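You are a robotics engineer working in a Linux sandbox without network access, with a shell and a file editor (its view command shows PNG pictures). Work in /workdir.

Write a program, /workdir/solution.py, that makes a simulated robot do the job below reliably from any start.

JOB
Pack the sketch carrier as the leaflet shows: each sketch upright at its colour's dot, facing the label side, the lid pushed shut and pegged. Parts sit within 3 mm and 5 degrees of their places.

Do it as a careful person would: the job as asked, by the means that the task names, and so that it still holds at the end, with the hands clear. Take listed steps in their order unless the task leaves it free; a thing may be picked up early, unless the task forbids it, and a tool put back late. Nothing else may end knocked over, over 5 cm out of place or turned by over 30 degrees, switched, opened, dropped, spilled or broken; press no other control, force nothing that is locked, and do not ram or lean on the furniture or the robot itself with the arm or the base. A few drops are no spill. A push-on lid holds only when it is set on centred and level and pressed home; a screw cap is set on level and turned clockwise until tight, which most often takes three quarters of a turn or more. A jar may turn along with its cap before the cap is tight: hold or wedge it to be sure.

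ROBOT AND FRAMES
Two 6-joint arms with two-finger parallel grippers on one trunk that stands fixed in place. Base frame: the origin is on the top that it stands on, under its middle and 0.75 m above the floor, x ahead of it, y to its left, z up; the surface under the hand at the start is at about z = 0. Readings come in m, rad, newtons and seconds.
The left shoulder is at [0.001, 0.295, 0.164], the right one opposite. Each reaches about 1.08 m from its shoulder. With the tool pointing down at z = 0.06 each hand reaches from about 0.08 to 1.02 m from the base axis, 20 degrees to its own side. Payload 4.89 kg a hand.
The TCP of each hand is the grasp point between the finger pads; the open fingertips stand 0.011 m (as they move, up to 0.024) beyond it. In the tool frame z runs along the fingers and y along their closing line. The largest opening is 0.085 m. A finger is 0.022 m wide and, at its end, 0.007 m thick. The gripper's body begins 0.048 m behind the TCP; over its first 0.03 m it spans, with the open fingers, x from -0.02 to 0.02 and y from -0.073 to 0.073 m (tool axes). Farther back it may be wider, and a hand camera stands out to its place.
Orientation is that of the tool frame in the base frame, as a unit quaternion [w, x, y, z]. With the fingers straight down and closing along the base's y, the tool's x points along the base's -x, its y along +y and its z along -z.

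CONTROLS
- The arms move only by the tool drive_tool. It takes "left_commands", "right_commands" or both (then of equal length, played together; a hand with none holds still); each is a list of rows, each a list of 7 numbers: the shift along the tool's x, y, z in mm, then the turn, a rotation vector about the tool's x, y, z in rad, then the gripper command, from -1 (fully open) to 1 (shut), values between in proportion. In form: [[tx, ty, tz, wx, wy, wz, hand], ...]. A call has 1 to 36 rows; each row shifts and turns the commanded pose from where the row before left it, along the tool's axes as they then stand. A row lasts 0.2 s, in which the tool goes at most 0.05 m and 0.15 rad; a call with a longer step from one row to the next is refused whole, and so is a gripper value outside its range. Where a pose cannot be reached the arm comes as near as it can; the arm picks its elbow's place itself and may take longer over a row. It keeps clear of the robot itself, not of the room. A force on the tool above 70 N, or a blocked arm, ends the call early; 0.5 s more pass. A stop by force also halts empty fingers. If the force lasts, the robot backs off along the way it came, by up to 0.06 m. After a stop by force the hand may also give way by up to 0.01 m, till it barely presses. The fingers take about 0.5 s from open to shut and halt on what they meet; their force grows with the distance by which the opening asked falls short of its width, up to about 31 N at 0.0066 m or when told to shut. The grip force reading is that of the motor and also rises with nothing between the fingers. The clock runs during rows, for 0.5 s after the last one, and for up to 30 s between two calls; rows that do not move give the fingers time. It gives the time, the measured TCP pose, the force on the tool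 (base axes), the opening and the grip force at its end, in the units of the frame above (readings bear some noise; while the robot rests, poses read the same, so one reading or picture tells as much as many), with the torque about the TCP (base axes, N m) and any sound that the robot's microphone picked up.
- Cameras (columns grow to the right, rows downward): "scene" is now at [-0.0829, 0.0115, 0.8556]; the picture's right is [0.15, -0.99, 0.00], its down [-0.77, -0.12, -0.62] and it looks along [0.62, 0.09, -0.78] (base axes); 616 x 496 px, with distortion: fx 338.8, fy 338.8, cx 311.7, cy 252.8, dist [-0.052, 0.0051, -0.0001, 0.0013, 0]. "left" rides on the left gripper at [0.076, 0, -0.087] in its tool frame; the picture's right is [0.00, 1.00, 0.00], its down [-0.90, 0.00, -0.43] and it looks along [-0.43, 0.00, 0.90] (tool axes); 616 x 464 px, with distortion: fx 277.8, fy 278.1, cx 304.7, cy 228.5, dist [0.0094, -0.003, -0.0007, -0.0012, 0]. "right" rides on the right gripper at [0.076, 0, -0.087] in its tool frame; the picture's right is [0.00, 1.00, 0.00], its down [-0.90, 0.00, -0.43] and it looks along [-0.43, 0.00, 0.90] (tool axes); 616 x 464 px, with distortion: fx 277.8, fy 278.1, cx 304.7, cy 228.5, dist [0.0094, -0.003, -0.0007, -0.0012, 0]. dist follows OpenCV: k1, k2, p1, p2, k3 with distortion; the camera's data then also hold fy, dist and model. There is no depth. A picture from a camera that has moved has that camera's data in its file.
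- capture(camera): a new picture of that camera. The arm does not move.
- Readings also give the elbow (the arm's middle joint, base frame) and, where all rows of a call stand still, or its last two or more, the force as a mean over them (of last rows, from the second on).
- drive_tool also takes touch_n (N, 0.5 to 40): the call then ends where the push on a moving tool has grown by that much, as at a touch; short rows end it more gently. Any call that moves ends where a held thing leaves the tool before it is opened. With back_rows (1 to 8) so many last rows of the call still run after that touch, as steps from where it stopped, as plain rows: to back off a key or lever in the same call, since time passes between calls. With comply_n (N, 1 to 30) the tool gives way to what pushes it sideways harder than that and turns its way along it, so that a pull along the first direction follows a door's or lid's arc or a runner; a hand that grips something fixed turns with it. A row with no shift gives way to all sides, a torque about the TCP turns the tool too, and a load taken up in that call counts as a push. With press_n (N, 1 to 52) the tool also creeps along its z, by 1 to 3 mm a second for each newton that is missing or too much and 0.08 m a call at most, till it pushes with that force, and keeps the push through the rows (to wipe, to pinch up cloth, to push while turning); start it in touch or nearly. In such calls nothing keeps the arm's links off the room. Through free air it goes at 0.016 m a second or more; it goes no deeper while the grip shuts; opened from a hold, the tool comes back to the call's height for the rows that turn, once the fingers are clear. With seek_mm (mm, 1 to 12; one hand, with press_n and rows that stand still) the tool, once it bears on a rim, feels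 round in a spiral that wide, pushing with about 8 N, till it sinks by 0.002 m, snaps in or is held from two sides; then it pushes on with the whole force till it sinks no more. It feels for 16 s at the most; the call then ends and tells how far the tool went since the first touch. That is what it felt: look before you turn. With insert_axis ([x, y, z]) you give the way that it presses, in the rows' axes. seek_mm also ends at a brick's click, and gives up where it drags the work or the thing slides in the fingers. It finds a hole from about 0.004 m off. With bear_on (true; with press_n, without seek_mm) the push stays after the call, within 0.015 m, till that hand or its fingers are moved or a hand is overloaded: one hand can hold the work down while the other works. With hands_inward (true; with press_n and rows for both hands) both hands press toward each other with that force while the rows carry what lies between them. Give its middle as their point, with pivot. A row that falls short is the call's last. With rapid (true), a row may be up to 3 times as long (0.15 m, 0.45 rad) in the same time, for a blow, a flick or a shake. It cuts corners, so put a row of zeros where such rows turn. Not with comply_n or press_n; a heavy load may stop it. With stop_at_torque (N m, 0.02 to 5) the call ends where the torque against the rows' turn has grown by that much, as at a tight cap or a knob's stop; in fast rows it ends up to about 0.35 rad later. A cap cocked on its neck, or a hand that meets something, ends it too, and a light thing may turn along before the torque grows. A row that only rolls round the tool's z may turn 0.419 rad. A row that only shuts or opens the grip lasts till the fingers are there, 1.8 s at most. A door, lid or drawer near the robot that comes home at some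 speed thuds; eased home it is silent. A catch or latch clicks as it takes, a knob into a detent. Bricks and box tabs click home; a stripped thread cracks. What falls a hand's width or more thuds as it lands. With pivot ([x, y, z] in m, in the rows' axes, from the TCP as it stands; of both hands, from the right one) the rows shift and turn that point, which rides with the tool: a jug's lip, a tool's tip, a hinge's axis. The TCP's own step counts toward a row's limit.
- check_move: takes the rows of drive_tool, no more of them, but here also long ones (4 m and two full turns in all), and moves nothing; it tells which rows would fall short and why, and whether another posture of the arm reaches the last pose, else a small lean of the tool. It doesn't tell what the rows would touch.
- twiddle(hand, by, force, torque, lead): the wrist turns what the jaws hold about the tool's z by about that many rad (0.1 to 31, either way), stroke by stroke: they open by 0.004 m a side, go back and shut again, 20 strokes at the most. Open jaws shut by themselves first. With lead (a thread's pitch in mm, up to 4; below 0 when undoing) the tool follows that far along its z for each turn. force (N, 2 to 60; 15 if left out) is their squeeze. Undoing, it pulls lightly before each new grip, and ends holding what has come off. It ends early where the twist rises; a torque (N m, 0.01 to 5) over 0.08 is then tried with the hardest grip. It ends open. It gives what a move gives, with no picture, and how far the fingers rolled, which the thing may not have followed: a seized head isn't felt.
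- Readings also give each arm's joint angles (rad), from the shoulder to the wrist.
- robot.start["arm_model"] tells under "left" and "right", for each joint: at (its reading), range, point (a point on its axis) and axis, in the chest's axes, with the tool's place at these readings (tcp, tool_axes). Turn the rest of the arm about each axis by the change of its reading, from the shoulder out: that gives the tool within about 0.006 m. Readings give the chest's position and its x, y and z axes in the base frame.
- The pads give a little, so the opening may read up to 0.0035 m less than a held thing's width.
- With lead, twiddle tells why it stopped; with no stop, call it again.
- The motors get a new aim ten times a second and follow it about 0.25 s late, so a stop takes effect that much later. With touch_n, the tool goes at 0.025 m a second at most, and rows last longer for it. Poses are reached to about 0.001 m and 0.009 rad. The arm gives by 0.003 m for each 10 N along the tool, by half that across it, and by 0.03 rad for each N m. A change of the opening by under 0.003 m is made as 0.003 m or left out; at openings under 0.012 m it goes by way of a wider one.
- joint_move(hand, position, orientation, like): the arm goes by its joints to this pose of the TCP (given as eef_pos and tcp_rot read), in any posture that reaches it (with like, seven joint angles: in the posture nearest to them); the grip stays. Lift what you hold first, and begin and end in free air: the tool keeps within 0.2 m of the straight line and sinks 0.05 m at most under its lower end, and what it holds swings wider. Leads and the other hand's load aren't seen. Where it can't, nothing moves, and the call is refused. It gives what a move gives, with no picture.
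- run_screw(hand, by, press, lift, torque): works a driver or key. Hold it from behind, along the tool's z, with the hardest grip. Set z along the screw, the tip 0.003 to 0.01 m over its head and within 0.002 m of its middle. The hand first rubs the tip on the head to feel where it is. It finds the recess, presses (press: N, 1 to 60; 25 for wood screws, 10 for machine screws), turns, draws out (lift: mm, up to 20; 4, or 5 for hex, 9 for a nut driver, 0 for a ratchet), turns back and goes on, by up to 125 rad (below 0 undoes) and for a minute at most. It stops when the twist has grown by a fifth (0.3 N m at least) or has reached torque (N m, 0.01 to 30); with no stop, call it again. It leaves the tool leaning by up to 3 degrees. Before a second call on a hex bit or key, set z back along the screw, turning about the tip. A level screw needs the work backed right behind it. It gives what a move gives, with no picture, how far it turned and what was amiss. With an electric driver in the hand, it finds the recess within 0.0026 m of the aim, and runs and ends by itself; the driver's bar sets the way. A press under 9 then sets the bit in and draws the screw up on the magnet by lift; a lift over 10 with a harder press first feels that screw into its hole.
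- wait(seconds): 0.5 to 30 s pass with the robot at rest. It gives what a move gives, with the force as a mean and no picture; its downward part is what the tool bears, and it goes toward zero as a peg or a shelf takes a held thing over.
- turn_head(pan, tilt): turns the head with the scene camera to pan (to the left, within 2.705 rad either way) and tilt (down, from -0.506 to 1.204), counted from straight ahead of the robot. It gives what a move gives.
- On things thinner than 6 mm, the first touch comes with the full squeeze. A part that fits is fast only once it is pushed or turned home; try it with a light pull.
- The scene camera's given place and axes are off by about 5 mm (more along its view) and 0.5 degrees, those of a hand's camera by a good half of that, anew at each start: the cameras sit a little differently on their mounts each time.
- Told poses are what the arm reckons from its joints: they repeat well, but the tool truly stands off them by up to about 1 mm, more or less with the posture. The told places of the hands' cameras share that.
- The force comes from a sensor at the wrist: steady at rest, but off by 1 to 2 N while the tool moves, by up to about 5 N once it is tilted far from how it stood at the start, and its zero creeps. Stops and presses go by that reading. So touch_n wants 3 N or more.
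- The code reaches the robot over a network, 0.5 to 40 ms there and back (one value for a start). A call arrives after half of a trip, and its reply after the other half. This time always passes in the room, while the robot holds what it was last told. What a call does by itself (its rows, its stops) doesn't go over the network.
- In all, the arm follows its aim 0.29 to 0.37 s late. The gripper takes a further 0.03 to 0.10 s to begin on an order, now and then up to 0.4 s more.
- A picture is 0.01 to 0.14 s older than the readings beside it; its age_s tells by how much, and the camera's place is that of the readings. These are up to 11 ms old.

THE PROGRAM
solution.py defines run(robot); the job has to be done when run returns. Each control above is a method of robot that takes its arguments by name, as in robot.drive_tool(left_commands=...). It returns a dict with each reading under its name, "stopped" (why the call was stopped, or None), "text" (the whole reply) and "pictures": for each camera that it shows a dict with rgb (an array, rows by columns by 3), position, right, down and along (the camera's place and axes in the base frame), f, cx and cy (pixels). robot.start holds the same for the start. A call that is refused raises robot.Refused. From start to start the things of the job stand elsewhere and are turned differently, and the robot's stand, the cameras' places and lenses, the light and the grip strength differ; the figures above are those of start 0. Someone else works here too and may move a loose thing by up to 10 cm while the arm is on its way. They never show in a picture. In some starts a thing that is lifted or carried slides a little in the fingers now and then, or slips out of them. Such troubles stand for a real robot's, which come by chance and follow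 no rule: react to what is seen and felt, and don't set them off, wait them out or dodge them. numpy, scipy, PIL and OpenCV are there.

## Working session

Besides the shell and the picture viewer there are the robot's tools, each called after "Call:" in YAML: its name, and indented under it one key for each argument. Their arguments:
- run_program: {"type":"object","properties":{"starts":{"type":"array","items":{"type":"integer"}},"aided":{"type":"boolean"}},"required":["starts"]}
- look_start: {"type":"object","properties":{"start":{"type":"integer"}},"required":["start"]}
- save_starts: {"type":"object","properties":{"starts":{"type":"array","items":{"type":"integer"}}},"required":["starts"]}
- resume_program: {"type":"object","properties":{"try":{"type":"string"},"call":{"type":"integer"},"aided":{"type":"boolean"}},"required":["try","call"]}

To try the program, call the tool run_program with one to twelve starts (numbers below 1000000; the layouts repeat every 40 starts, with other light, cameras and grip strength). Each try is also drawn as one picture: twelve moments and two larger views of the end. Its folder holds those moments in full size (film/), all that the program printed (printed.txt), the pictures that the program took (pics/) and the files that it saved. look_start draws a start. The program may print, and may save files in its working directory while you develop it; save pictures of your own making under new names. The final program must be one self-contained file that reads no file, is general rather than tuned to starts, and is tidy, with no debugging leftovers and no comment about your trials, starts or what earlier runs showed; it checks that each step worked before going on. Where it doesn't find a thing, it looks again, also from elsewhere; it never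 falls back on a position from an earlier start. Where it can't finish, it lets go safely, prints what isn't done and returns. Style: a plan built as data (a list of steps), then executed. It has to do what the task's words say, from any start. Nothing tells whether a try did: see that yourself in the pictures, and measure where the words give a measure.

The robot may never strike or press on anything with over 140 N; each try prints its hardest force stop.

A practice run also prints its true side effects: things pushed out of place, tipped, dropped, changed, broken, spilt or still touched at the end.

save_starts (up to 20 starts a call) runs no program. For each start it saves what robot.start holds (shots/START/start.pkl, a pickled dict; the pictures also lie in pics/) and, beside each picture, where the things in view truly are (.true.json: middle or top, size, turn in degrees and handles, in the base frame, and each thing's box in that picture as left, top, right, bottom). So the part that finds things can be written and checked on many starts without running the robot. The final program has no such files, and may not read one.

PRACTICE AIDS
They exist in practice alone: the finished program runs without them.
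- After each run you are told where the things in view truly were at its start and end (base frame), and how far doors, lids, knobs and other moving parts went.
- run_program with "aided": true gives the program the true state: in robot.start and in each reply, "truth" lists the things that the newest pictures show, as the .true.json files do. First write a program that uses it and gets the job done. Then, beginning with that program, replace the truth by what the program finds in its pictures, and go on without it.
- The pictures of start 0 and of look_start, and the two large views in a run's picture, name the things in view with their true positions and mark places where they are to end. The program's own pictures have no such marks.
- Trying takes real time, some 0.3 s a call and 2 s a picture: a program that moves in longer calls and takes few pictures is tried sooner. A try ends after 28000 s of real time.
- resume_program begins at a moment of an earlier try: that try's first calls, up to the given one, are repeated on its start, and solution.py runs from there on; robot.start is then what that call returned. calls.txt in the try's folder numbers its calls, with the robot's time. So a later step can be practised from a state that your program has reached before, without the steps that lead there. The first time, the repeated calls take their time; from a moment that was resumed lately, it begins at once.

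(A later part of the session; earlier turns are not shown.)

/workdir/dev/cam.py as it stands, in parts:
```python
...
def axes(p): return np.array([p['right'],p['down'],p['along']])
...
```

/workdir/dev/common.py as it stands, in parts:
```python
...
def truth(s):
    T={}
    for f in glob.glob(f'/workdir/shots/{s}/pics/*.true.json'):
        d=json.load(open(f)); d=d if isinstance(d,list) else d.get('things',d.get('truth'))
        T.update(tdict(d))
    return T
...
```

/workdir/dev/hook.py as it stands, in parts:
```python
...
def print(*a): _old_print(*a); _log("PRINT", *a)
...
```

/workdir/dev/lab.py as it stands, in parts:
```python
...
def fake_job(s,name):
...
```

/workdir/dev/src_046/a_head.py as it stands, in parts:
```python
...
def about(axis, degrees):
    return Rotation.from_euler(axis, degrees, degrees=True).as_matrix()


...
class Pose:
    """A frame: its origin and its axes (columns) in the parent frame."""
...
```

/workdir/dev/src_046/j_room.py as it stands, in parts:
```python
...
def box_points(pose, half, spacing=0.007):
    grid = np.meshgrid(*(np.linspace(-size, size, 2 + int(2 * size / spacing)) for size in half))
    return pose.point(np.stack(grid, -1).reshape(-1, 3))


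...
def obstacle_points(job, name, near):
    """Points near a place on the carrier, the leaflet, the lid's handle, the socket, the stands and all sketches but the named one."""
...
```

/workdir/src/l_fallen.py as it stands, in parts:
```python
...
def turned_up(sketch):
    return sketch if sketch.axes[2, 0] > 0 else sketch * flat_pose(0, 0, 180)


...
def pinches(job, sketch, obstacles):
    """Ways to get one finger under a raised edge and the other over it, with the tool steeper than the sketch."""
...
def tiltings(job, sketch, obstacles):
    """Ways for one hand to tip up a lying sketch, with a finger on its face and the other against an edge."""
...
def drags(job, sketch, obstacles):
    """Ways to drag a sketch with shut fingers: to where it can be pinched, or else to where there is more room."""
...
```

```bash
cd /workdir; cat src/a_head.py src/b_view.py src/c_carrier.py
```

```text
"""Packs six sketches into their carrier, slides the lid shut and pegs it."""
import contextlib
import itertools
from collections import namedtuple

import cv2
import numpy as np
from scipy.optimize import least_squares
from scipy.spatial.transform import Rotation

# Sizes of the parts, in metres. Places on the carrier are in its own frame:
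# the origin is under its middle, x points to the label, y to the rail with the dots.
BOARD_Z = 0.011
RIM_Z = 0.120
RAIL_Z = 0.1105
CARRIER_HALF = 0.076
DOT_Y = 0.0665
DOT_RADIUS = 0.0043
SLOT_Y = -0.0065
SEAT_Z = 0.017
HOLE_Y = 0.0655
SKETCH_LENGTH, SKETCH_HEIGHT, SKETCH_THICKNESS = 0.125, 0.090, 0.003
STAND_TOP_Z = 0.031

# A paint is a list of (lowest hue, highest hue, least saturation), hues in degrees.
# slot: place along the carrier; tint: log ratio of the dot's colour to that of the wood.
Colour = namedtuple("Colour", "slot tint paint")
COLOURS = {
    "pink": Colour(0.050, (0.12, -0.22, 0.41), [(315, 361, 0.22)]),
    "yellow": Colour(0.030, (0.14, 0.21, -0.52), [(39, 72, 0.64), (49, 72, 0.42)]),
    "blue": Colour(0.010, (-1.12, -0.29, 0.58), [(195, 235, 0.26)]),
    "green": Colour(-0.010, (-0.96, -0.12, -0.16), [(88, 165, 0.24)]),
    "orange": Colour(-0.030, (0.12, -0.33, -0.82), [(13, 26, 0.67), (14, 22.5, 0.5)]),
    "purple": Colour(-0.050, (-0.54, -0.71, 0.35), [(245, 312, 0.24)]),
}

UP = np.array([0.0, 0.0, 1.0])
FINGERS_DOWN = np.diag([-1.0, 1.0, -1.0])


# ---------------------------------------------------------------- geometry

def about(axis, degrees):
    return Rotation.from_euler(axis, degrees, degrees=True).as_matrix()


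def turned(vector):
    return Rotation.from_rotvec(vector).as_matrix()


def turn_of(matrix):
    return Rotation.from_matrix(matrix).as_rotvec()


def unit(vector):
    return vector / np.linalg.norm(vector, axis=-1, keepdims=True)


def wrapped(degrees):
    return (degrees + 180.0) % 360.0 - 180.0


def heading(vector):
    return np.degrees(np.arctan2(vector[1], vector[0]))


class Pose:
    """A frame: its origin and its axes (columns) in the parent frame."""

    def __init__(self, origin, axes=np.eye(3)):
        self.origin = np.array(origin, float)
        self.axes = np.array(axes, float)

    def __mul__(self, other):
        return Pose(self.point(other.origin), self.axes @ other.axes)

    def point(self, points):
        return np.asarray(points, float) @ self.axes.T + self.origin

    def inverse(self):
        return Pose(-self.origin @ self.axes, self.axes.T)

    def shifted(self, vector):
        return Pose(self.origin + vector, self.axes)

    def raised(self, height):
        return self.shifted(UP * height)

    def at_height(self, z):
        return self.raised(z - self.origin[2])

    def backed(self, distance):
        return self * Pose(-UP * distance)

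    def nudged(self, change):
        """Shifted and turned along and about its own axes."""
        return self * Pose(change[:3], turned(change[3:]))

    @property
    def yaw(self):
        return heading(self.axes[:, 0])


def flat_pose(x, y, yaw, z=0.0):
    return Pose([x, y, z], about("z", yaw))


# ---------------------------------------------------------------- pictures

class View:
    """A picture with its camera; mount corrects the camera's told pose and the arm's told height."""

    def __init__(self, picture, mount=np.zeros(7)):
        self.rgb = np.asarray(picture["rgb"], np.float32)
        self.softened = cv2.GaussianBlur(self.rgb, (0, 0), 0.7)
        axes = np.array([picture["right"], picture["down"], picture["along"]], float).T
        self.told = Pose(picture["position"], Rotation.from_matrix(axes).as_matrix())
        self.remount(mount)
        self.focal = np.array([picture["f"], picture.get("fy", picture["f"])])
        self.centre = np.array([picture["cx"], picture["cy"]])
        self.dist = np.array(picture.get("dist", np.zeros(5)), float)

    def remount(self, mount):
        self.pose = self.told.nudged(mount[:6]).raised(mount[6])

    def project(self, points):
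        local = self.pose.inverse().point(points)
        depth = np.maximum(local[..., 2], 1e-3)
        x, y = np.clip(local[..., 0] / depth, -3, 3), np.clip(local[..., 1] / depth, -3, 3)
        k1, k2, p1, p2, k3 = self.dist
        r = x * x + y * y
        gain = 1 + r * (k1 + r * (k2 + r * k3))
        bent = np.stack([x * gain + 2 * p1 * x * y + p2 * (r + 2 * x * x),
                         y * gain + 2 * p2 * x * y + p1 * (r + 2 * y * y)], -1)
        return bent * self.focal + self.centre

    def rays(self, pixels):
        bent = (np.asarray(pixels, float).reshape(-1, 1, 2) - self.centre) / self.focal
        straight = cv2.undistortPoints(bent, np.eye(3), self.dist).reshape(-1, 2)
        return unit(np.c_[straight, np.ones(len(straight))]) @ self.pose.axes.T

    def onto(self, pixels, z):
        """Where the pixels' rays meet the level plane at height z."""
        rays = self.rays(pixels)
        reach = (z - self.pose.origin[2]) / np.minimum(rays[:, 2], -1e-3)
        return self.pose.origin + rays * reach[:, None]

    def inside(self, pixels, margin=2):
        size = np.array(self.rgb.shape[1::-1])
        return np.all((pixels >= margin) & (pixels <= size - 1 - margin), -1)

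    def sample(self, pixels, image=None):
        """Values at a two-dimensional array of pixel places."""
        return cv2.remap(self.rgb if image is None else image, pixels.astype(np.float32), None, cv2.INTER_LINEAR)

    def patch(self, frame, half_x, half_y, step, image=None):
        """The picture laid onto a frame's x-y plane, and the point that each cell shows."""
        xs, ys = np.arange(-half_x, half_x + step / 2, step), np.arange(-half_y, half_y + step / 2, step)
        grid = np.meshgrid(xs, ys)
        points = frame.point(np.stack([*grid, np.zeros_like(grid[0])], -1))
        return self.sample(self.project(points), image), points

    def painted(self, paint):
        """Which pixels have one of a paint's colours."""
        hue, saturation, value = cv2.split(cv2.cvtColor(self.softened, cv2.COLOR_RGB2HSV))
        return np.any([(hue >= low) & (hue <= high) & (saturation >= least) for low, high, least in paint], 0) & (value > 35)


def logged(rgb):
    return np.log(np.asarray(rgb, np.float32) + 8)


def ring(inner, outer):
    span = np.arange(-int(outer), int(outer) + 1)
    distance = np.hypot(*np.meshgrid(span, span))
    kernel = ((distance >= inner) & (distance <= outer)).astype(np.float32)
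    return kernel / kernel.sum()


def peaks(score, least, count, spacing=5):
    """Rows and columns of the highest local maxima."""
    top = (score >= cv2.dilate(score, np.ones((spacing, spacing)))) & (score > least)
    places = np.argwhere(top)
    return places[np.argsort(-score[top])[:count]]


def blobs(mask, least, bridge=3):
    """The convex outline and the pixel count of each patch of a mask, the largest first."""
    joined = cv2.morphologyEx(mask.astype(np.uint8), cv2.MORPH_CLOSE, np.ones((bridge, bridge)))
    joined = cv2.morphologyEx(joined, cv2.MORPH_OPEN, np.ones((2, 2)), anchor=(0, 0))
    contours, _ = cv2.findContours(joined, cv2.RETR_EXTERNAL, cv2.CHAIN_APPROX_SIMPLE)
    found = [(cv2.convexHull(contour)[:, 0].astype(np.float32), cv2.contourArea(contour)) for contour in contours]
    return sorted((blob for blob in found if blob[1] >= least), key=lambda blob: -blob[1])


def largest_quad(outline):
    corners = cv2.approxPolyDP(outline, 0.006 * cv2.arcLength(outline, True), True)[:, 0]
    quads = [np.array(quad) for quad in itertools.combinations(corners, 4)]
    return max(quads, key=cv2.contourArea) if quads else None


def rectangle_poses(view, quad, half_x, half_y):
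    """The poses in which a rectangle would look like the quad."""
    model = np.array([[-half_x, -half_y, 0], [half_x, -half_y, 0], [half_x, half_y, 0], [-half_x, half_y, 0]])
    rays = view.rays(quad) @ view.pose.axes
    poses = []
    for first in (0, 1):
        seen = np.roll(rays[:, :2] / rays[:, 2:], first, 0)
        _, turns, shifts, _ = cv2.solvePnPGeneric(model, seen, np.eye(3), None, flags=cv2.SOLVEPNP_IPPE)
        for turn, shift in zip(turns, shifts):
            if np.isfinite(turn).all() and np.isfinite(shift).all():
                pose = view.pose * Pose(shift.ravel(), turned(turn.ravel()))
                poses.append((np.abs(view.project(pose.point(model)) - np.roll(quad, first, 0)).max(), pose))
    return sorted(poses, key=lambda entry: entry[0])


def box_edges(half, eye, spacing, centre=(0, 0, 0)):
    """Points on those edges of a box that show from eye, and the edges' directions; all in its frame."""
    half, eye = np.array(half), eye - centre
    points, directions = [], []
    for along in range(3):
        across = [axis for axis in range(3) if axis != along]
        count = int(2 * half[along] / spacing)
        for signs in itertools.product((-1, 1), repeat=2):
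            if count >= 2 and np.any(eye[across] * signs > half[across]):
                edge = np.zeros((count, 3))
                edge[:, across] = half[across] * signs
                edge[:, along] = ((np.arange(count) + 0.5) * 2 / count - 1) * half[along]
                points.append(edge + centre)
                directions.append(np.tile(np.eye(3)[along], (count, 1)))
    return np.concatenate(points), np.concatenate(directions)


def edge_strengths(view, pose, edges, offsets):
    """How sharply the picture changes across each edge point, at offsets (pixels) to either side."""
    points, directions = edges
    at = view.project(pose.point(points))
    along = unit(view.project(pose.point(points + 0.001 * directions)) - at + 1e-9)
    across = along[:, ::-1] * [1, -1]
    places = at[:, None] + across[:, None] * offsets[:, None]
    change = sum(view.sample(places + (slide * along + 0.7 * across)[:, None])
                 - view.sample(places + (slide * along - 0.7 * across)[:, None]) for slide in (-1.2, 0, 1.2))
    return at, across, np.linalg.norm(change, axis=2) / 3 * view.inside(at, 4)[:, None]


def fit_edges(view, pose, edges_from, freedom, reaches=(4, 2.5, 1.5), faint=12.0):
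    """Moves a pose till its model's edges lie on the picture's; also tells what share of them shows.

    freedom is how far the pose may be off along and about its own axes.
    """
    freedom = np.array(freedom, float)
    for reach in reaches:
        edges = edges_from(pose.inverse().point(view.pose.origin))
        offsets = np.arange(-reach - 0.5, reach + 0.6, 0.5)
        at, across, strength = edge_strengths(view, pose, edges, offsets)
        left, middle, right = strength[:, :-2], strength[:, 1:-1], strength[:, 2:]
        ridge = np.minimum(middle / faint, 1 + middle / faint / 20) * (middle >= left) * (middle >= right)
        best = (np.arange(len(at)), np.argmax(ridge * np.exp(-0.5 * (offsets[1:-1] / reach) ** 2), 1))
        bend = np.minimum(left[best] - 2 * middle[best] + right[best], -1e-6)
        found = offsets[1:-1][best[1]] + np.clip(0.25 * (left[best] - right[best]) / bend, -0.5, 0.5)
        weight = np.minimum(ridge[best], 1) ** 2

        def misses(change):
            moved = view.project(pose.nudged(change * freedom).point(edges[0])) - at
            return np.r_[weight * (np.sum(moved * across, 1) - found), 0.3 * change]

        pose = pose.nudged(least_squares(misses, np.zeros(6), loss="cauchy", f_scale=0.2 * reach, max_nfev=12).x * freedom)
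    strength = edge_strengths(view, pose, edges, np.array([-1.5, 0, 1.5]))[2]
    sharp = strength[:, 1] - np.minimum(strength[:, 0], strength[:, 2])
    return pose, np.mean(np.clip(2 * sharp / faint, 0, 1) * (strength[:, 1] >= 0.8 * strength.max(1)))


# ---------------------------------------------------------------- finding the carrier

def dot_place(name):
    return np.array([COLOURS[name].slot, DOT_Y, RAIL_Z])


def dot_row(view, middle, reach):
    """The carrier's rough pose, from the best row of coloured dots within reach of middle."""
    step = 0.001
    image, points = view.patch(Pose([middle[0], middle[1], RAIL_Z]), reach, reach, step)
    image = logged(image)
    contrast = cv2.filter2D(image, -1, ring(0, 2.5)) - cv2.filter2D(image, -1, ring(5.5, 7.5))
    scores, spots = {}, {}
    for name, colour in COLOURS.items():
        tint = np.array(colour.tint, np.float32)
        amount = contrast @ tint / (tint @ tint)
        rest = np.linalg.norm(contrast - amount[..., None] * tint, axis=2) / np.linalg.norm(tint)
        match = np.minimum(amount, 1) - rest
        spots[name] = [points[tuple(place)] for place in peaks(match, 0.15, 12)]
        scores[name] = np.clip(cv2.dilate(match, np.ones((3, 3))) / 0.5, 0, 1)
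    best, best_score = None, 2.6
    for first, second in itertools.combinations(COLOURS, 2):
        apart = COLOURS[first].slot - COLOURS[second].slot
        for a, b in itertools.product(spots[first], spots[second]):
            if abs(np.linalg.norm(a - b) - apart) > 0.0015 + 0.03 * apart:
                continue
            axes = about("z", heading(a - b))
            pose = Pose((a + b - axes @ (dot_place(first) + dot_place(second))) / 2, axes)
            cells = np.round((pose.point([dot_place(name) for name in COLOURS]) - points[0, 0]) / step).astype(int)
            if cells[:, :2].min() < 0 or cells[:, :2].max() >= len(image):
                continue
            score = sum(scores[name][cell[1], cell[0]] for name, cell in zip(COLOURS, cells)) + apart
            if score > best_score:
                best, best_score = pose, score
    return best


def disc_centre(view, frame, radius, tint):
    """The middle of a disc of the given tint near the frame's origin, or None if it is not whole."""
    step = 0.00025
    image, points = view.patch(frame, radius + 0.005, radius + 0.005, step)
    centre = frame.origin
    for _ in range(4):
        distance = np.linalg.norm(points - centre, axis=2)
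        around = np.median(image[(distance > radius + 0.0012) & (distance < radius + 0.0028)], 0)
        within = np.median(image[distance < radius * 0.6], 0)
        change, seen = within - around, logged(within) - logged(around)
        if np.linalg.norm(change) < 12 or unit(seen) @ unit(np.array(tint)) < 0.7:
            return None
        share = (image - around) @ change / (change @ change)
        stray = np.linalg.norm(image - around - share[..., None] * change, axis=2) / np.linalg.norm(change)
        weight = np.clip((share - 0.3) / 0.4, 0, 1) * (distance < radius + 0.0012) * (stray < 0.6)
        if weight.sum() < 10:
            return None
        centre = np.tensordot(weight, points, 2) / weight.sum()
        if np.linalg.norm(centre - frame.origin) > 0.003:
            return None
    size = np.sqrt(weight.sum() / np.pi) * step
    return centre if abs(size / radius - 1) < 0.12 else None


def dot_pixels(view, rough):
    """The pixel at the middle of each dot that shows whole."""
    found = {}
    for name, colour in COLOURS.items():
        centre = disc_centre(view, rough * Pose(dot_place(name)), DOT_RADIUS, colour.tint)
        if centre is not None:
            found[name] = view.project(centre)
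    return found


def fit_carrier(view, dots):
    """The carrier's pose from its dots' pixels; a dot that is off the row is left out."""
    dots = dict(dots)
    while len(dots) >= 3:
        slots = np.array([COLOURS[name].slot for name in dots])
        points = view.onto(list(dots.values()), RAIL_Z)
        along, middle = np.polyfit(slots, points, 1)
        misses = np.linalg.norm(points - middle - slots[:, None] * along, axis=1)
        if misses.max() < 0.0003 + 0.001 * np.linalg.norm(middle - view.pose.origin):
            axes = about("z", heading(along))
            return Pose(points.mean(0) - axes @ [slots.mean(), DOT_Y, RAIL_Z], axes)
        del dots[list(dots)[misses.argmax()]]
    return None


def find_dots(view, middle, reach):
    rough = dot_row(view, middle, reach)
    return {} if rough is None else dot_pixels(view, rough)


def fit_mount(sightings, carrier):
    """How a hand's camera truly sits, from pictures of the dots taken in several poses; and the worst miss."""
    spread = np.array([0.003] * 3 + [0.005] * 3 + [0.0015])

    def misses(values):
        pose = flat_pose(*values[7:])
        out = [0.15 * values[:7] / spread]
        for view, dots in sightings:
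            view.remount(values[:7])
            out.append((view.project(pose.point([dot_place(name) for name in dots])) - list(dots.values())).ravel())
        return np.concatenate(out)

    start = np.r_[np.zeros(7), carrier.origin[:2], carrier.yaw]
    fit = least_squares(misses, start, x_scale=np.r_[spread, 0.003, 0.003, 0.3], loss="soft_l1", f_scale=0.3)
    return fit.x[:7], flat_pose(*fit.x[7:]), np.percentile(np.abs(fit.fun[7:]), 90)
```

```bash
cd /workdir; cat src/g_arm.py src/h_hand.py src/i_job.py src/n_plan.py
```

```text
# ---------------------------------------------------------------- the arms

class Trouble(Exception):
    """A step has gone wrong; another go at it may put that right."""


class Unseen(Trouble):
    """A thing isn't where it was looked for."""


class Slip(Trouble):
    """A thing has left a hand."""

    def __init__(self, hand):
        super().__init__(f"it slipped out of the {hand.side} hand")
        self.place = hand.pose.point(0.05 * UP)


def pointing(yaw, tilt=0.0):
    """Fingers down with the camera looking toward yaw, and the wrist leaning that way by tilt."""
    return about("z", yaw) @ about("y", tilt) @ FINGERS_DOWN


def ways(start, goal, step):
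    """The rows' poses for a straight move: turning the short way round, then the long way."""
    turn = turn_of(start.axes.T @ goal.axes)
    angle, shift = np.linalg.norm(turn), goal.origin - start.origin
    for share in [1] if angle < 0.3 else [1, 1 - 2 * np.pi / angle]:
        count = max(1, int(np.ceil(max(np.linalg.norm(shift) / step, abs(share) * angle / min(0.13, 6 * step)))))
        yield [Pose(start.origin + shift * part, start.axes @ turned(turn * share * part)) for part in np.arange(1, count + 1) / count]


class Arm:
    """An arm's kinematics, to tell beforehand whether it can follow a way."""

    def __init__(self, reply, side):
        model = reply["arm_model"][side]
        chest = Pose(reply["chest position"], np.array(reply["chest axes"]).T)
        self.used = np.array([low < high for low, high in model["range"]])
        self.rest = np.array(model["at"])[self.used]
        self.limits = np.array(model["range"])[self.used]
        self.points = chest.point(model["point"])[self.used]
        self.axes = unit(np.array(model["axis"])[self.used] @ chest.axes.T)
        self.tool = chest * Pose(model["tcp"], Rotation.from_matrix(np.array(model["tool_axes"]).T).as_matrix())
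        self.leaflet_x = np.inf

    def posture(self, joints):
        """The tool's pose, and a point on and the direction of each joint's axis."""
        carried, points, axes = Pose(np.zeros(3)), [], []
        for point, axis, turn in zip(self.points, self.axes, turned(self.axes * (joints - self.rest)[:, None])):
            points.append(carried.point(point))
            axes.append(carried.axes @ axis)
            carried = carried * Pose(point - turn @ point, turn)
        return carried * self.tool, np.array(points), np.array(axes)

    def clears_leaflet(self, points, axes):
        """Whether the upper arm stays above the leaflet, which stands between the shoulders from leaflet_x on."""
        upper_arm = points[2] - points[1]
        x, y, z = np.linspace(points[1], points[2] - axes[1] * (upper_arm @ axes[1]), 30).T
        return not np.any((x > self.leaflet_x) & (np.abs(y) < 0.22) & (z < 0.34))

    def solve(self, pose, joints):
        """The joint angles for a pose near the given ones, or None."""
        for _ in range(10):
            tool, points, axes = self.posture(joints)
            miss = np.r_[pose.origin - tool.origin, turn_of(pose.axes @ tool.axes.T)]
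            if np.abs(miss).max() < 0.001:
                within = (joints > self.limits[:, 0] + 0.04) & (joints < self.limits[:, 1] - 0.04)
                return joints if within.all() and self.clears_leaflet(points, axes) else None
            slopes = np.c_[np.cross(axes, tool.origin - points), axes].T
            joints = joints + slopes.T @ np.linalg.solve(slopes @ slopes.T + 1e-5 * np.eye(6), miss)
        return None

    def route(self, start, joints, goals, step):
        """The poses, row by row, from start through the goals, each turn taken the way round that the wrist allows."""
        path = []
        for goal in goals:
            for leg in ways(path[-1] if path else start, goal, step):
                end = joints
                for pose in leg:
                    end = None if end is None else self.solve(pose, end)
                if end is not None:
                    break
            else:
                return None
            path, joints = path + leg, end
        return path


class Hand:
    """Moves one hand and reads its sensors."""

    TRAVEL_Z = 0.24

    def __init__(self, robot, side):
        self.robot, self.side, self.reply = robot, side, robot.start
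        self.arm = Arm(robot.start, side)
        self.outward = 1 if side == "left" else -1
        self.rest = Pose([0.36, 0.34 * self.outward, 0.38], pointing(-90))
        self.mount = np.zeros(7)
        self.aim = self.pose
        self.camera = self.pose.inverse() * View(robot.start["pictures"][side]).told
        self.opening = 0.085
        self.picked_at = None
        self.travel_z = self.TRAVEL_Z
        self.first_joints = self.read("joint angles")

    def read(self, name):
        return np.array(self.reply[f"{self.side}_{name}"])

    @property
    def pose(self):
        return Pose(self.read("eef_pos"), Rotation.from_quat(np.roll(self.read("tcp_rot"), -1)).as_matrix()).raised(self.mount[6])

    @property
    def gap(self):
        return float(self.read("finger_gap"))

    def remount(self, mount):
        self.aim, self.mount = self.aim.raised(mount[6] - self.mount[6]), mount

    def route(self, goals, step=0.045):
        return self.arm.route(self.aim, self.read("joint angles")[self.arm.used], goals, step)

    def rows(self, path):
        steps = [a.inverse() * b for a, b in zip([self.aim, *path], path)]
        return np.array([[*(1000 * row.origin), *turn_of(row.axes), 1 - 2 * self.opening / 0.085] for row in steps])

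    def can_follow(self, *goals):
        """Whether the joints allow a way through the goals on which the robot keeps clear of itself."""
        path = self.route(goals)
        if path is None:
            return False
        rows = self.rows(path[::-1][::1 + len(path) // 36][::-1])
        return "fall short" not in self.robot.check_move(**{f"{self.side}_commands": rows.tolist()})["text"]

    def move(self, *goals, step=0.045, opening=None, still=0, touch=None):
        """Goes straight through the goals, step by step; tells whether a touch of that many newtons ended it."""
        path = self.route(goals, step)
        if path is None:
            raise Trouble(f"the {self.side} hand cannot reach there")
        self.opening = self.opening if opening is None else opening
        end = path[-1] if path else self.aim
        rows = self.rows(path + [end] * still)
        guard = {} if touch is None else {"touch_n": touch}
        for first in range(0, len(rows), 36):
            self.reply = self.robot.drive_tool(**{f"{self.side}_commands": rows[first:first + 36].tolist()}, **guard)
            if self.reply["stopped"]:
                return self.stopped(self.reply["stopped"])
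        return self.arrived(end, touch is None and np.linalg.norm(rows[:, :3], axis=1).sum() > 15)

    def stopped(self, reason):
        self.aim = self.pose
        if "left the tool" in reason:
            raise Slip(self)
        if "as much as was asked" not in reason:
            raise Trouble(reason)
        return True

    def arrived(self, goal, freely):
        """Keeps track of the commanded pose, which the robot doesn't tell, and which free moves reveal."""
        miss = goal.inverse() * self.pose
        if np.linalg.norm(miss.origin) > 0.012 or np.linalg.norm(turn_of(miss.axes)) > 0.1:
            self.aim = self.pose
            raise Trouble(f"the {self.side} hand fell short")
        self.aim = goal.nudged(np.r_[0.5 * miss.origin, 0.3 * turn_of(miss.axes)]) if freely else goal
        return False

    def way_to(self, goal, *beyond):
        """The corners of a way to the goal that passes above everything on the board and can go on from there; or None."""
        start, end = (pose.at_height(max(pose.origin[2], self.travel_z)) for pose in (self.aim, goal))
        level = max(start.origin[2], end.origin[2])
        leaning_out = [Pose(pose.origin, about("x", -25 * self.outward) @ pose.axes) for pose in (start, end)]
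        ways_over = [[start.at_height(level), end.at_height(level), goal], [start, end, goal], [start, self.rest, end, goal], [*leaning_out, goal]]
        if np.linalg.norm((goal.origin - self.aim.origin)[:2]) < 0.02 and np.linalg.norm(turn_of(goal.axes.T @ self.aim.axes)) < 0.2:
            ways_over = [[goal]]
        return next((way for way in ways_over if self.can_follow(*way, *beyond)), None)

    def reaches(self, *goals):
        return self.way_to(*goals) is not None

    def travel(self, goal, *beyond, **options):
        way = self.way_to(goal, *beyond)
        if way is None:
            raise Trouble(f"the {self.side} hand cannot reach there")
        self.move(*way, **options)

    def park(self):
        if np.linalg.norm(self.aim.origin - self.rest.origin) < 0.01:
            return
        if self.reaches(self.rest):
            return self.travel(self.rest)
        self.move(self.aim.at_height(max(self.aim.origin[2], self.TRAVEL_Z)))
        self.reply = self.robot.joint_move(hand=self.side, position=self.rest.origin.tolist(), like=self.first_joints.tolist(),
                                           orientation=np.roll(Rotation.from_matrix(self.rest.axes).as_quat(), 1).tolist())
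        self.aim = self.pose

    def vantage(self, point, yaw, distance, tilt=0.0, above=0.0):
        """The pose from which the camera has the point in its middle, or above that by a share of the distance."""
        axes = pointing(yaw, tilt)
        return Pose(point - axes @ self.camera.point([0, -above * distance, distance]), axes)

    def facing(self, point, toward, distance):
        """A pose from which the camera, standing toward that side of the point, sees it clear of the fingers; or None."""
        toward = unit(np.array(toward, float))
        yaw, tilt = heading(toward) if toward[2] < 0.999 else 90, np.degrees(np.arccos(toward[2]))
        poses = [self.vantage(point, yaw + turn, distance, sign * tilt, 0.38) for turn, sign in ((180, -1), (0, 1))]
        return next((pose for pose in poses if self.reaches(pose)), None)

    def look(self):
        return View(self.robot.capture(camera=self.side)["pictures"][self.side], self.mount)

    def look_from(self, pose, *beyond, **options):
        self.travel(pose, *beyond, still=2, **options)
        return self.look()

    def reach_for(self, grasp):
        """Brings the open fingers down round a thing, gently over the last stretch; gives the pose that this began at."""
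        approach = grasp.backed(0.025)
        self.move(approach)
        if self.move(grasp, step=0.005, touch=6) and np.linalg.norm(self.pose.origin - grasp.origin) > 0.004:
            self.move(approach, step=0.01)
            raise Trouble("the fingers met something on their way in")
        return approach

    def take(self, grasp, width):
        """Shuts the fingers on a thing of that width."""
        approach, opening = self.reach_for(grasp), self.opening
        self.move(opening=0.0, still=4)
        if abs(self.gap - width) > 0.0022:
            self.move(opening=opening, still=3)
            self.move(approach, step=0.01)
            raise Trouble("the fingers missed it")

    def lift(self, travel_z=TRAVEL_Z, gently=0.0):
        """Goes slowly at first if asked, so that the fingers can follow a thing that swings into line with them."""
        self.picked_at, self.travel_z = self.aim, travel_z
        if gently:
            self.move(self.aim.raised(gently), step=0.004)
        self.move(self.aim.at_height(max(travel_z, self.picked_at.origin[2] + 0.13)), step=0.025)

    def check_grip(self):
        if self.gap < 0.0008:
            raise Slip(self)

    def release(self, opening, rise, aside=0.0):
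        """Opens only as far as asked, giving way a little to one side, and draws the fingers straight back."""
        self.picked_at, self.travel_z = None, self.TRAVEL_Z
        self.move(self.aim.shifted(aside), opening=opening, still=3)
        self.move(self.aim.backed(rise), step=0.01)

    def clear(self):
        """Sets down what the hand holds where it took it from, and goes to rest."""
        if self.picked_at is not None and self.gap > 0.0008:
            self.travel(self.picked_at.raised(0.035))
            self.move(self.picked_at.raised(-0.002), step=0.003, touch=4)
        if self.opening == 0:
            self.release(self.gap + 0.01, 0.04)
        self.park()


# ---------------------------------------------------------------- the job

class Job:
    """The hands, and what is known of the things."""

    def __init__(self, robot):
        self.robot = robot
        self.left, self.right = Hand(robot, "left"), Hand(robot, "right")
        self.carrier = self.lid = self.socket = None
        self.stands, self.faces, self.lost_at = {}, {}, {}
        self.begun, self.packed, self.tried = set(), set(), []

    def other(self, hand):
        return self.right if hand is self.left else self.left

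    def use(self, hand):
        """Gets the other hand out of this one's way."""
        self.other(hand).park()
        return hand

    def hand_for(self, point):
        return self.left if point[1] > self.carrier.origin[1] else self.right

    def scene(self):
        return View(self.robot.capture(camera="scene")["pictures"]["scene"])

    def overviews(self):
        """Pictures of the whole work place, each from somewhere else."""
        for hand, x, y in [(self.left, 0.52, 0.05), (self.right, 0.62, -0.12), (self.left, 0.62, 0.25), (self.right, 0.46, -0.25)]:
            yield self.use(hand).look_from(Pose([x, y, 0.42], pointing(0)))

    def see_carrier(self, view):
        """Takes the carrier's pose from a picture; tells whether it showed."""
        dots = find_dots(view, self.carrier.point([0, DOT_Y, 0]), 0.09)
        dots = dots if len(dots) >= 3 else find_dots(view, self.carrier.origin, 0.26)
        carrier = fit_carrier(view, dots)
        self.carrier = carrier or self.carrier
        return carrier is not None

    def watch_carrier(self, hand, place, **options):
        """Looks at the carrier from a place in its frame, again if it has moved, and from beside if need be."""
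        for aside in [0, 0, 0.015, -0.015, 0.03]:
            before = self.carrier
            view = hand.look_from(before * place.shifted([aside, 0, abs(aside)]), **options)
            if self.see_carrier(view) and np.linalg.norm(self.carrier.origin - before.origin) < 0.008:
                return view
        raise Unseen("the carrier's dots don't show")

    def on_carrier(self, point):
        return np.abs(self.carrier.inverse().point(point)[:2]).max() < CARRIER_HALF + 0.005

    def floor_at(self, view, pixel):
        """The height of what shows at a pixel: the carrier's top or the board."""
        return RAIL_Z + 0.003 if self.on_carrier(view.onto(pixel, RAIL_Z)[0]) else BOARD_Z

    def first_go(self, name):
        first = name not in self.begun
        self.begun.add(name)
        return first


def find_carrier(job):
    for view in job.overviews():
        middle = view.onto(view.centre - [0, 60], RAIL_Z)[0]
        job.carrier = fit_carrier(view, find_dots(view, middle, 0.3))
        if job.carrier is not None:
            job.lid = find_lid(view, job.on_carrier)
            job.left.arm.leaflet_x = job.right.arm.leaflet_x = job.carrier.origin[0] - 0.29
            return
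    raise Trouble("the carrier doesn't show")


def calibrate(job, side):
    """Finds out how a hand's camera sits, from the carrier's dots."""
    hand = job.use(getattr(job, side))
    hand.remount(np.zeros(7))
    job.watch_carrier(hand, Pose([0, 0.04, 0.3], pointing(-90)))
    sightings = []
    for z, yaw, tilt in [(0.3, -90, 0), (0.2, -90, -20), (0.2, -90, 25), (0.2, -90, 0), (0.2, 0, 0)]:
        hand.move(job.carrier * Pose([0, 0.04, z], pointing(yaw, tilt)), still=2)
        view = hand.look()
        dots = find_dots(view, job.carrier.point([0, DOT_Y, 0]), 0.09)
        sightings += [(view, dots)] * (len(dots) >= 3)
    if len(sightings) < 4:
        raise Trouble("too few of the carrier's dots show")
    mount, carrier, miss = fit_mount(sightings, job.carrier)
    if miss > 0.8:
        raise Trouble("the pictures of the carrier don't agree")
    hand.remount(mount)
    job.carrier = carrier


# ---------------------------------------------------------------- the plan

def clear_hands(job):
    for hand in sorted((job.left, job.right), key=lambda hand: hand.picked_at is not None):
        hand.clear()


Step = namedtuple("Step", "what action arguments")
PLAN = [
    Step("find the carrier", find_carrier, ()),
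    *(Step(f"calibrate the {side} camera", calibrate, (side,)) for side in ("left", "right")),
    *(Step(f"pack the {name} sketch", pack_sketch, (name,)) for name in COLOURS),
    Step("slide the lid shut", shut_lid, ()),
    Step("peg the lid", peg_lid, ()),
    Step("take the hands away", clear_hands, ()),
]
GOES, ROUNDS = 3, 3


def carry_out(job, step):
    """Tries a step till it works; after a go that didn't, the hands are emptied and taken away."""
    for _ in range(GOES):
        try:
            step.action(job, *step.arguments)
            return True
        except (Trouble, job.robot.Refused) as trouble:
            print(f"{step.what}: {trouble}")
        with contextlib.suppress(Trouble, job.robot.Refused):
            clear_hands(job)
    return False


def run(robot):
    """Steps of one kind may come in any order, so one that doesn't work is taken up again after the others."""
    job, undone = Job(robot), list(PLAN)
    while undone:
        stage = [step for step in undone if step.action is undone[0].action]
        for step in stage * ROUNDS:
            if step in undone and carry_out(job, step):
                undone.remove(step)
        if any(step in undone for step in stage):
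            print("Not done: " + "; ".join(step.what for step in undone))
            return
    print("The carrier is packed, shut and pegged.")
```

```bash
cd /workdir; cat src/k_sketches.py; cat dev/lab.py dev/common.py dev/leaf3.py dev/exp_slip.py
```

```text
# ---------------------------------------------------------------- packing a sketch

SKETCH_GRIP = Pose([0, 0, SKETCH_HEIGHT / 2 + 0.005], pointing(-90))


def slot_of(name):
    """Where a sketch is to end, in the carrier's frame."""
    return Pose([COLOURS[name].slot, SLOT_Y, SEAT_Z + SKETCH_HEIGHT / 2])


def sketch_spots(job, name):
    """Rough places where a sketch may be, from ever more pictures."""
    def pictures():
        yield job.scene()
        job.left.park()
        job.right.park()
        yield job.scene()
        for hand in (job.left, job.right):
            pose = Pose(job.carrier.origin + [-0.17, 0.06 + 0.29 * hand.outward, 0.34], pointing(-90))
            if job.use(hand).reaches(pose):
                yield hand.look_from(pose, opening=0.015)
        yield from job.overviews()

    for view in pictures():
        spots = [spot for spot in spot_sketch(view, name) if np.linalg.norm(spot - job.carrier.origin) < 0.55]
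        yield from spots[:2]


def beside(point, aside):
    return Pose(point + [aside, -0.03, 0], pointing(-90)).at_height(0.21)


def sight_standing(job, name, spots):
    """A close picture of a sketch that stands at one of the spots, and its pose with x toward the robot."""
    for near in spots:
        hand = job.use(job.hand_for(near))
        for aside in (-0.09, -0.14, -0.09):
            if not hand.reaches(beside(near, aside)):
                continue
            view = hand.look_from(beside(near, aside), opening=0.015)
            sketch = find_sketch(view, name, near)
            if sketch is not None and sketch.axes[2, 2] > 0.9:
                off, near = np.linalg.norm((sketch.origin - near)[:2]), sketch.origin
                if off < 0.03:
                    return view, sketch
    raise Unseen("it doesn't show")


def locate_standing(job, name):
    """The pose of a sketch that stands upright; its painted face is sought on both sides, and noted at first sight."""
    known = name in job.faces
    view, sketch = sight_standing(job, name, [job.stands[name].origin] if known else sketch_spots(job, name))
    faces = [face_image(side, sketch) for side in (view, job.hand_for(sketch.origin).look_from(beside(sketch.origin, 0.1)))]
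    painted = np.argmax([detail_of(face) for face in faces])
    sketch = sketch * flat_pose(0, 0, 180 * painted)
    if not known:
        job.faces[name], job.stands[name] = faces[painted], sketch
    if abs(sketch.axes[2, 0]) > 0.1 or face_likeness(faces[painted], job.faces[name]) < 0.5:
        raise Unseen("it doesn't stand upright")
    return sketch


def take_standing(job, name):
    sketch = locate_standing(job, name)
    plumb = about("z", sketch.yaw) @ about("x", np.degrees(np.arcsin(sketch.axes[2, 1])))
    grasp = Pose((sketch * SKETCH_GRIP).point(0.015 * UP), plumb @ SKETCH_GRIP.axes).backed(0.015)
    hand = job.use(job.hand_for(sketch.origin))
    hand.travel(grasp.backed(0.06), opening=0.04)
    hand.take(grasp, SKETCH_THICKNESS)
    hand.lift()
    return hand


def take_sketch(job, name):
    try:
        return take_standing(job, name)
    except Unseen:
        if name not in job.faces:
            raise
    return take_fallen(job, name)


def lower_into_slot(hand, seat):
    """Takes the held sketch past the high wall, then the rail, then the ribs; tells whether it got down.

    seat is the hand's pose with the sketch home.
    """
    def bottom_at(z, toward_rail=0.0):
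        return seat.shifted(seat.axes[:, 0] * toward_rail).raised(z - SEAT_Z)

    hand.move(bottom_at(RIM_Z + 0.012, 0.003), step=0.015)
    if hand.move(bottom_at(RAIL_Z + 0.005, 0.003), step=0.003, touch=4):
        return False
    hand.move(bottom_at(RAIL_Z + 0.005), step=0.002, still=1)
    if hand.move(bottom_at(0.096), step=0.002, touch=4):
        return False
    if not hand.move(bottom_at(SEAT_Z + 0.008), step=0.005, touch=7):
        hand.move(bottom_at(SEAT_Z - 0.004), step=0.002, touch=4)
    return hand.pose.origin[2] < seat.origin[2] + 0.014


def insert_sketch(job, hand, name):
    hover = slot_of(name).shifted([0, -0.010, 0.128]) * SKETCH_GRIP
    for across, along in [(0, 0), (0, 0.001), (0, -0.001), (0.001, 0), (-0.001, 0), (0, 0.002), (0, -0.002)]:
        view = job.watch_carrier(hand, hover)
        hand.check_grip()
        grip = held_sketch(view, hand.pose * SKETCH_GRIP.inverse()).inverse() * hand.pose
        if lower_into_slot(hand, job.carrier * slot_of(name).shifted([across, along, 0]) * grip):
            return hand.release(0.007, 0.04, -0.0012 * job.carrier.axes[:, 0])
        hand.move(hand.aim.at_height(Hand.TRAVEL_Z), step=0.015)
    raise Trouble("it doesn't go into its slot")


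def sketch_is_packed(job, hand, name):
    """Looks from beside the slot: from right above, a sketch that is wedged in it looks like one that is home."""
    try:
        view = job.watch_carrier(hand, Pose([COLOURS[name].slot - 0.055, 0, Hand.TRAVEL_Z], pointing(-90)))
    except Unseen:
        return False
    return edge_shows(view, job.carrier * slot_of(name))


def pack_sketch(job, name):
    if job.first_go(name) or not sketch_is_packed(job, job.use(job.left), name):
        try:
            hand = take_sketch(job, name)
            insert_sketch(job, hand, name)
        except Slip as slip:
            job.lost_at[name] = slip.place
            raise
        hand.move(hand.aim.raised(0.02), opening=0.06)
        if not sketch_is_packed(job, hand, name):
            raise Trouble("it isn't in its slot")
    job.packed.add(name)
from common import *
exec(''.join(open(f).read() for f in sorted(glob.glob('/workdir/src/[h-n]_*.py'))))
from types import SimpleNamespace as NS
class FakeRobot:
    def __init__(s,start): s.start=start
    def check_move(s,**k): return {'text':''}
def fake_job(s,name):
    st=pickle.load(open(f'/workdir/shots/{s}/start.pkl','rb')); T=truth(s)
    job=Job(FakeRobot(st)); b=np.array(T['work board']['centre'])
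    c=T['carrier']['centre']; job.carrier=flat_pose(c[0]+0.003,c[1],0)
    for n,(x,y) in dict(blue=(-99,-270),pink=(11,-270),orange=(121,-270),yellow=(-99,305),green=(11,305),purple=(121,305)).items():
        job.stands[n]=Pose([b[0]+x/1000,b[1]+y/1000,0.056])
    job.packed=set(list(COLOURS)[:list(COLOURS).index(name)])
    l=T['lid']; job.lid=flat_pose(l['centre'][0],l['centre'][1],l['yaw']-90,0.035)*Pose([0,0.02,0])
    for h in (job.left,job.right):
        path=h.route([h.rest]); j=h.read('joint angles')[h.arm.used]
        for p in path: j=h.arm.solve(p,j)
        full=h.read('joint angles'); full[h.arm.used]=j; h.reply=dict(h.reply); h.reply[f'{h.side}_joint angles']=full; h.aim=h.rest
    job.use=lambda h:h
    return job
LAND=[(int(r.split('start')[1]),n,turned_up(Pose(c,a))) for r,n,c,a in pickle.load(open('land.pkl','rb'))]
def synth(s,n,c,yaw,tilt):
    LAND.append((s,n,turned_up(Pose(np.array(c)/1000,about('z',yaw-90)@about('y',tilt)))))
for a in [(2,'yellow',(500,166,15),90,86),(2,'purple',(457,152,15),90,94),(6,'pink',(498,-164,22),93,103),(6,'yellow',(548,170,12.5),88,90),(6,'green',(503,284,23),91,78),
          (13,'orange',(632,-113,26),94,109),(23,'pink',(566,-267,23),90,76),(23,'green',(528,93,12.5),73,90),(23,'orange',(654,-294,23),90,104),(27,'yellow',(551,196,15),89,86),
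          (1,'purple',(581,234,16),97,86),(3,'green',(479,161,12.5),91,90),(3,'yellow',(508,318,21),90,79),(23,'green',(548,138,12.5),90,90),(2,'green',(451,246,12.5),93,90),(6,'yellow',(559,150,14),90,87),
          (2,'yellow',(493,191,15),91,87),(12,'purple',(625,355,23),91,104),(23,'yellow',(519,236,28),88,70),(23,'blue',(575,-242,23),85,75),(2,'pink',(574,-159,22),89,76)]: synth(*a)
def options(job,sk,ob):
    ps=[p for p in best_first(pinches(job,sk,ob)) if can_pinch(job.hand_for(p.pose.backed(0.2).origin),p)]
    return ps
if __name__=='__main__':
  for s,n,sk in LAND:
    job=fake_job(s,n); ob=obstacle_points(job,n,sk.origin); t0=time.time()
    ps=options(job,sk,ob); ts=[] if ps else best_first(tiltings(job,sk,ob))
    print(s,n,np.round((sk.origin-job.carrier.origin)*1000),'n',np.round(sk.axes[:,0]*100),'pinch',len(ps),ps and f'{ps[0].merit*1000:.1f} open {ps[0].opening*1000:.0f}','tilt',len(ts),ts and f'{ts[0].merit*1000:.1f} open {ts[0].pinches[0].opening*1000:.0f}',f'{time.time()-t0:.1f}s')
import sys,pickle,time,glob,json,os
exec(''.join(open(f).read() for f in sorted(glob.glob('/workdir/src/[a-g]_*.py'))))
np.set_printoptions(suppress=True,precision=2,linewidth=220)
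MOUNTS=pickle.load(open('/workdir/dev/mounts.pkl','rb'))
RUNS=['011_start1','011_start2','011_start3','011_start6','011_start8','011_start10','011_start12','011_start21']
def tdict(l): return {t['name'].replace(' sea sketch','').replace('sketch carrier ','').replace('sketch ','').replace('sliding ','').replace('locking ',''):t for t in l or []}
def truth(s):
    T={}
    for f in glob.glob(f'/workdir/shots/{s}/pics/*.true.json'):
        d=json.load(open(f)); d=d if isinstance(d,list) else d.get('things',d.get('truth'))
        T.update(tdict(d))
    return T
def shot(s,cam): return View(pickle.load(open(f'/workdir/shots/{s}/start.pkl','rb'))['pictures'][cam])
def pic(r,n,h=None):
    p=pickle.load(open(f'/workdir/runs/{r}/{n}.pkl','rb'))
    v=View(p,MOUNTS[r,h]) if h else View(p); v.p=p
    return v,tdict(p['truth'])
def mont(ims,cols,f='/workdir/dev/m.png',scale=1):
    ims=[np.clip(i,0,255).astype(np.uint8) for i in ims]; ims=[i if i.ndim==3 else np.dstack([i]*3) for i in ims]
    H=max(i.shape[0] for i in ims); W=max(i.shape[1] for i in ims)
    ims=[np.pad(i,((0,H-i.shape[0]),(0,W-i.shape[1]),(0,0))) for i in ims]
    ims+=[np.zeros_like(ims[0])]*(-len(ims)%cols)
    im=np.vstack([np.hstack(ims[i:i+cols]) for i in range(0,len(ims),cols)])
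    cv2.imwrite(f,cv2.resize(im,None,fx=scale,fy=scale,interpolation=cv2.INTER_CUBIC if scale>1 else cv2.INTER_AREA)[:,:,::-1])
def rp(run,n):
    p=pickle.load(open(f'/workdir/runs/{run}/p{n:03d}.pkl','rb'))
    v=View(p,p['mount']) if 'mount' in p else View(p); v.p=p
    return v,tdict(p['truth'])
def logpics(run,pat):
    import re
    return [int(l.split()[1]) for l in open(f'/workdir/runs/{run}/log.txt') if l.startswith('   PIC') and re.search(pat,l.split('TRUTH')[0])]
from lab import *
def dist(job,h,lf,pose):
    h.aim=h.rest
    path=h.route([pose.at_height(0.3),pose])
    if path is None: return np.nan
    j=h.read('joint angles')[h.arm.used]
    for p in path: j=h.arm.solve(p,j)
    _,P,A=h.arm.posture(j); ua=P[2]-P[1]
    top=lf.point([[-0.04,y,0.266] for y in np.linspace(-0.19,0.19,40)])
    axis=np.linspace(P[1],P[2]-A[1]*(ua@A[1]),60)
    d=np.linalg.norm(axis[:,None]-top,axis=2)
    return d.min()*1000
R=[]
if __name__=='__main__':
  for s in sorted(int(x) for x in os.listdir('../shots')):
    T=truth(s)
    if 'leaflet' not in T or 'work board' not in T or 'lid' not in T: continue
    job=fake_job(s,'pink'); l=T['leaflet']; lf=flat_pose(l['centre'][0],l['centre'][1],l['yaw']-90)
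    o=job.stands['purple'].origin; h=job.left
    r=[dist(job,h,lf,p) for p in [beside(o,0.1),Pose(o+[0.024,0,0],pointing(180)).at_height(0.21),Pose(o,pointing(-90)).at_height(0.106),beside(job.stands['green'].origin,0.1),Pose(job.lid.origin,pointing(0)),job.carrier*slot_of('yellow')*SKETCH_GRIP,job.carrier*LID_SHUT*lid_grips()[0],Pose([0.52,0.05,0.42],pointing(0))]]
    R.append(r)
    if np.nanmin(r)<90: print(s,np.round(r),np.round(np.array(l['centre'][:2])*1000),l['yaw'],np.round(job.carrier.origin[:2]*1000))
  print(np.nanmin(R,0),np.nanmedian(R,0),(np.array(R)<65).mean(0))
  for h in (job.left,job.right):
    j=h.read('joint angles')[h.arm.used]; _,P,A=h.arm.posture(j); print(h.side,j,'\n',P*1000,h.arm.limits.T)

SEED, CHANCE, MOST = 0, 0.3, 3
_ST = {"left": {}, "right": {}}; _RNG = []; _COUNT = [0]
def _drive(self, **k):
    side = "left" if "left_commands" in k else "right"
    rows, hand, st = np.array(k[side + "_commands"]), getattr(self.job, side), _ST[side]
    if rows[0, 6] < 0.999:
        st.clear()
    elif "at" not in st:
        if not _RNG: _RNG.append(np.random.default_rng(int(abs(self.job.left.mount[0]) * 1e9) + SEED))
        st["at"] = hand.pose.origin
        st["left"] = _RNG[0].choice([0, 1, 1, 2, 2, 3, 4, 6, 8, 10, 12, 14]) if _RNG[0].random() < CHANCE and _COUNT[0] < MOST else None
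    elif st["left"] is not None and "touch_n" not in k and hand.gap > 0.001:
        pose = hand.aim
        for i, row in enumerate(rows):
            pose = pose.nudged(np.r_[row[:3] / 1000, row[3:6]])
            if np.linalg.norm(pose.origin - st["at"]) > 0.06 or np.linalg.norm(row[3:6]) > 0.08:
                st["left"] -= 1
            if st["left"] < 0:
                st["left"] = None; _COUNT[0] += 1
                new = np.r_[rows, np.zeros((4, 7))][:min(i + 3, 36)]
                new[:, 6] = 1; new[i:, 6] = 1 - 2 * (max(hand.gap + 0.008, 0.0125)) / 0.085
                _log("DROP", side, i, pose.origin * 1000)
                self.r.drive_tool(**{side + "_commands": new.tolist()})
                r = dict(self.r.drive_tool(**{side + "_commands": [[0] * 6 + [1]] * 2}))
                r["stopped"] = "injected: the held thing left the tool"
                return r
    return self.r.drive_tool(**k)
_Spy.drive_tool = _drive
GOES, ROUNDS = 3, 2
```

```bash
cd /workdir/dev; cat > tA.py <<'EOF'
from lab import *
for s,n,c,yaw,tilt in [(9,'blue',(440.5,-271,12.5),90,90),(14,'blue',(390,-220,12.5),90,90),(11,'yellow',(380.7,255.6,11.7),90,77.5),(11,'yellow',(380.7,255.6,11.7),90,102.5)]:
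    T=truth(s); job=fake_job(s,n)
    sk=turned_up(Pose(np.array(c)/1000,about('z',yaw-90)@about('y',tilt)))
    ob=obstacle_points(job,n,sk.origin)
    print(s,n,'carrier',job.carrier.origin*1000,'leaf',np.array(T['leaflet']['centre'])*1000,T['leaflet']['yaw'],'board',np.array(T['work board']['centre'])*1000,'n',sk.axes[:,0])
    lf=box_points(Pose(job.carrier.origin + [-0.18, 0.03, 0.135], about("y", -17)), [0, 0.27, 0.14], 0.02)
    keep=np.array([np.linalg.norm(lf-p,axis=1).min()>1e-6 for p in ob])
    for nm,o in (('with',ob),('without',ob[keep])):
        print('  ',nm,len(list(pinches(job,sk,o))),len(list(tiltings(job,sk,o))),len(list(drags(job,sk,o))))
L=[]
for s in range(40):
    try: T=truth(s)
    except: continue
    if 'leaflet' in T and 'carrier' in T:
        L.append(np.r_[(np.array(T['leaflet']['centre'])-T['carrier']['centre'])[:2]*1000,T['leaflet']['yaw']-90,np.array(T['leaflet']['centre'][:2])*1000,np.array(T['carrier']['centre'][:2])*1000]); print(s,np.round(L[-1]))
print(T['leaflet'])
EOF
python3 tA.py
```

```text
9 blue carrier [568. -44.   0.] leaf [303.   4. 133.] 92.0 board [600.   0.  15.] n [-0.  0.  1.]
   with 0 0 0
   without 0 0 32
14 blue carrier [518.   6.   0.] leaf [224.  86. 133.] 96.0 board [550.  50.  15.] n [-0.  0.  1.]
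   with 0 0 0
   without 0 0 36
11 yellow carrier [518. -94.   0.] leaf [214. -71. 133.] 81.0 board [550. -50.  15.] n [-0.22  0.    0.98]
   with 0 1 0
   without 0 8 76
11 yellow carrier [518. -94.   0.] leaf [214. -71. 133.] 81.0 board [550. -50.  15.] n [0.22 0.   0.98]
   with 0 0 22
   without 0 0 56
0 [-283.  -26.   11.  232.  -20.  515.    6.]
1 [-246.  128.    1.  319.  184.  565.   56.]
2 [-276.   60.   -6.  189.   66.  465.    6.]
3 [-270.  -16.    4.  245.  -10.  515.    6.]
5 [-290.   -7.    6.  225.   -1.  515.    6.]
6 [-299.   42.   -5.  216.   48.  515.    6.]
8 [-279.   30.   -2.  186.  -64.  465.  -94.]
9 [-262.   48.    2.  303.    4.  565.  -44.]
10 [-276.   19.    2.  289.   25.  565.    6.]
11 [-301.   23.   -9.  214.  -71.  515.  -94.]
12 [-289.   67.   -8.  226.   73.  515.    6.]
13 [-258.  -81.    0.  307.  -25.  565.   56.]
14 [-291.   80.    6.  224.   86.  515.    6.]
15 [-291.   24.   -9.  224.   30.  515.    6.]
17 [-272.  140.    5.  243.  146.  515.    6.]
19 [-268.   -7.   -5.  247.   -1.  515.    6.]
20 [-278.  -48.   -1.  287. -142.  565.  -94.]
21 [-270.  143.    1.  195.   99.  465.  -44.]
22 [-288.   93.   -1.  227.   99.  515.    6.]
23 [-291.   46.   -5.  274.  -48.  565.  -94.]
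24 [-291.  -56.   -8.  274.    0.  565.   56.]
25 [-297.    8.  -10.  218.   14.  515.    6.]
26 [-272.  138.    2.  243.   94.  515.  -44.]
27 [-280.   96.    3.  235.  152.  515.   56.]
28 [-274.   28.    1.  291.   34.  565.    6.]
29 [-250.   23.   -1.  315.  -21.  565.  -44.]
30 [-276.  -63.   -6.  239.   -7.  515.   56.]
31 [-300.   23.   13.  215.  -21.  515.  -44.]
32 [-273.   15.   -2.  292.  -79.  565.  -94.]
33 [-267.   53.    8.  348.    9.  615.  -44.]
34 [-271.  -23.    7.  294. -117.  565.  -94.]
35 [-283.   68.    7.  232.  -26.  515.  -94.]
36 [-268.   -1.   -6.  297.    5.  565.    6.]
37 [-290.   23.    9.  225.  -21.  515.  -44.]
38 [-293.   25.    2.  172.   31.  465.    6.]
39 [-280.  -13.    1.  185.   -7.  465.    6.]
{'name': 'sketch carrier leaflet', 'centre': [0.185, -0.007, 0.133], 'size': [0.42, 0.193, 0.265], 'yaw': 91.0, 'tilt': 0, 'foot_top_z': [0.0, 0.265]}
```

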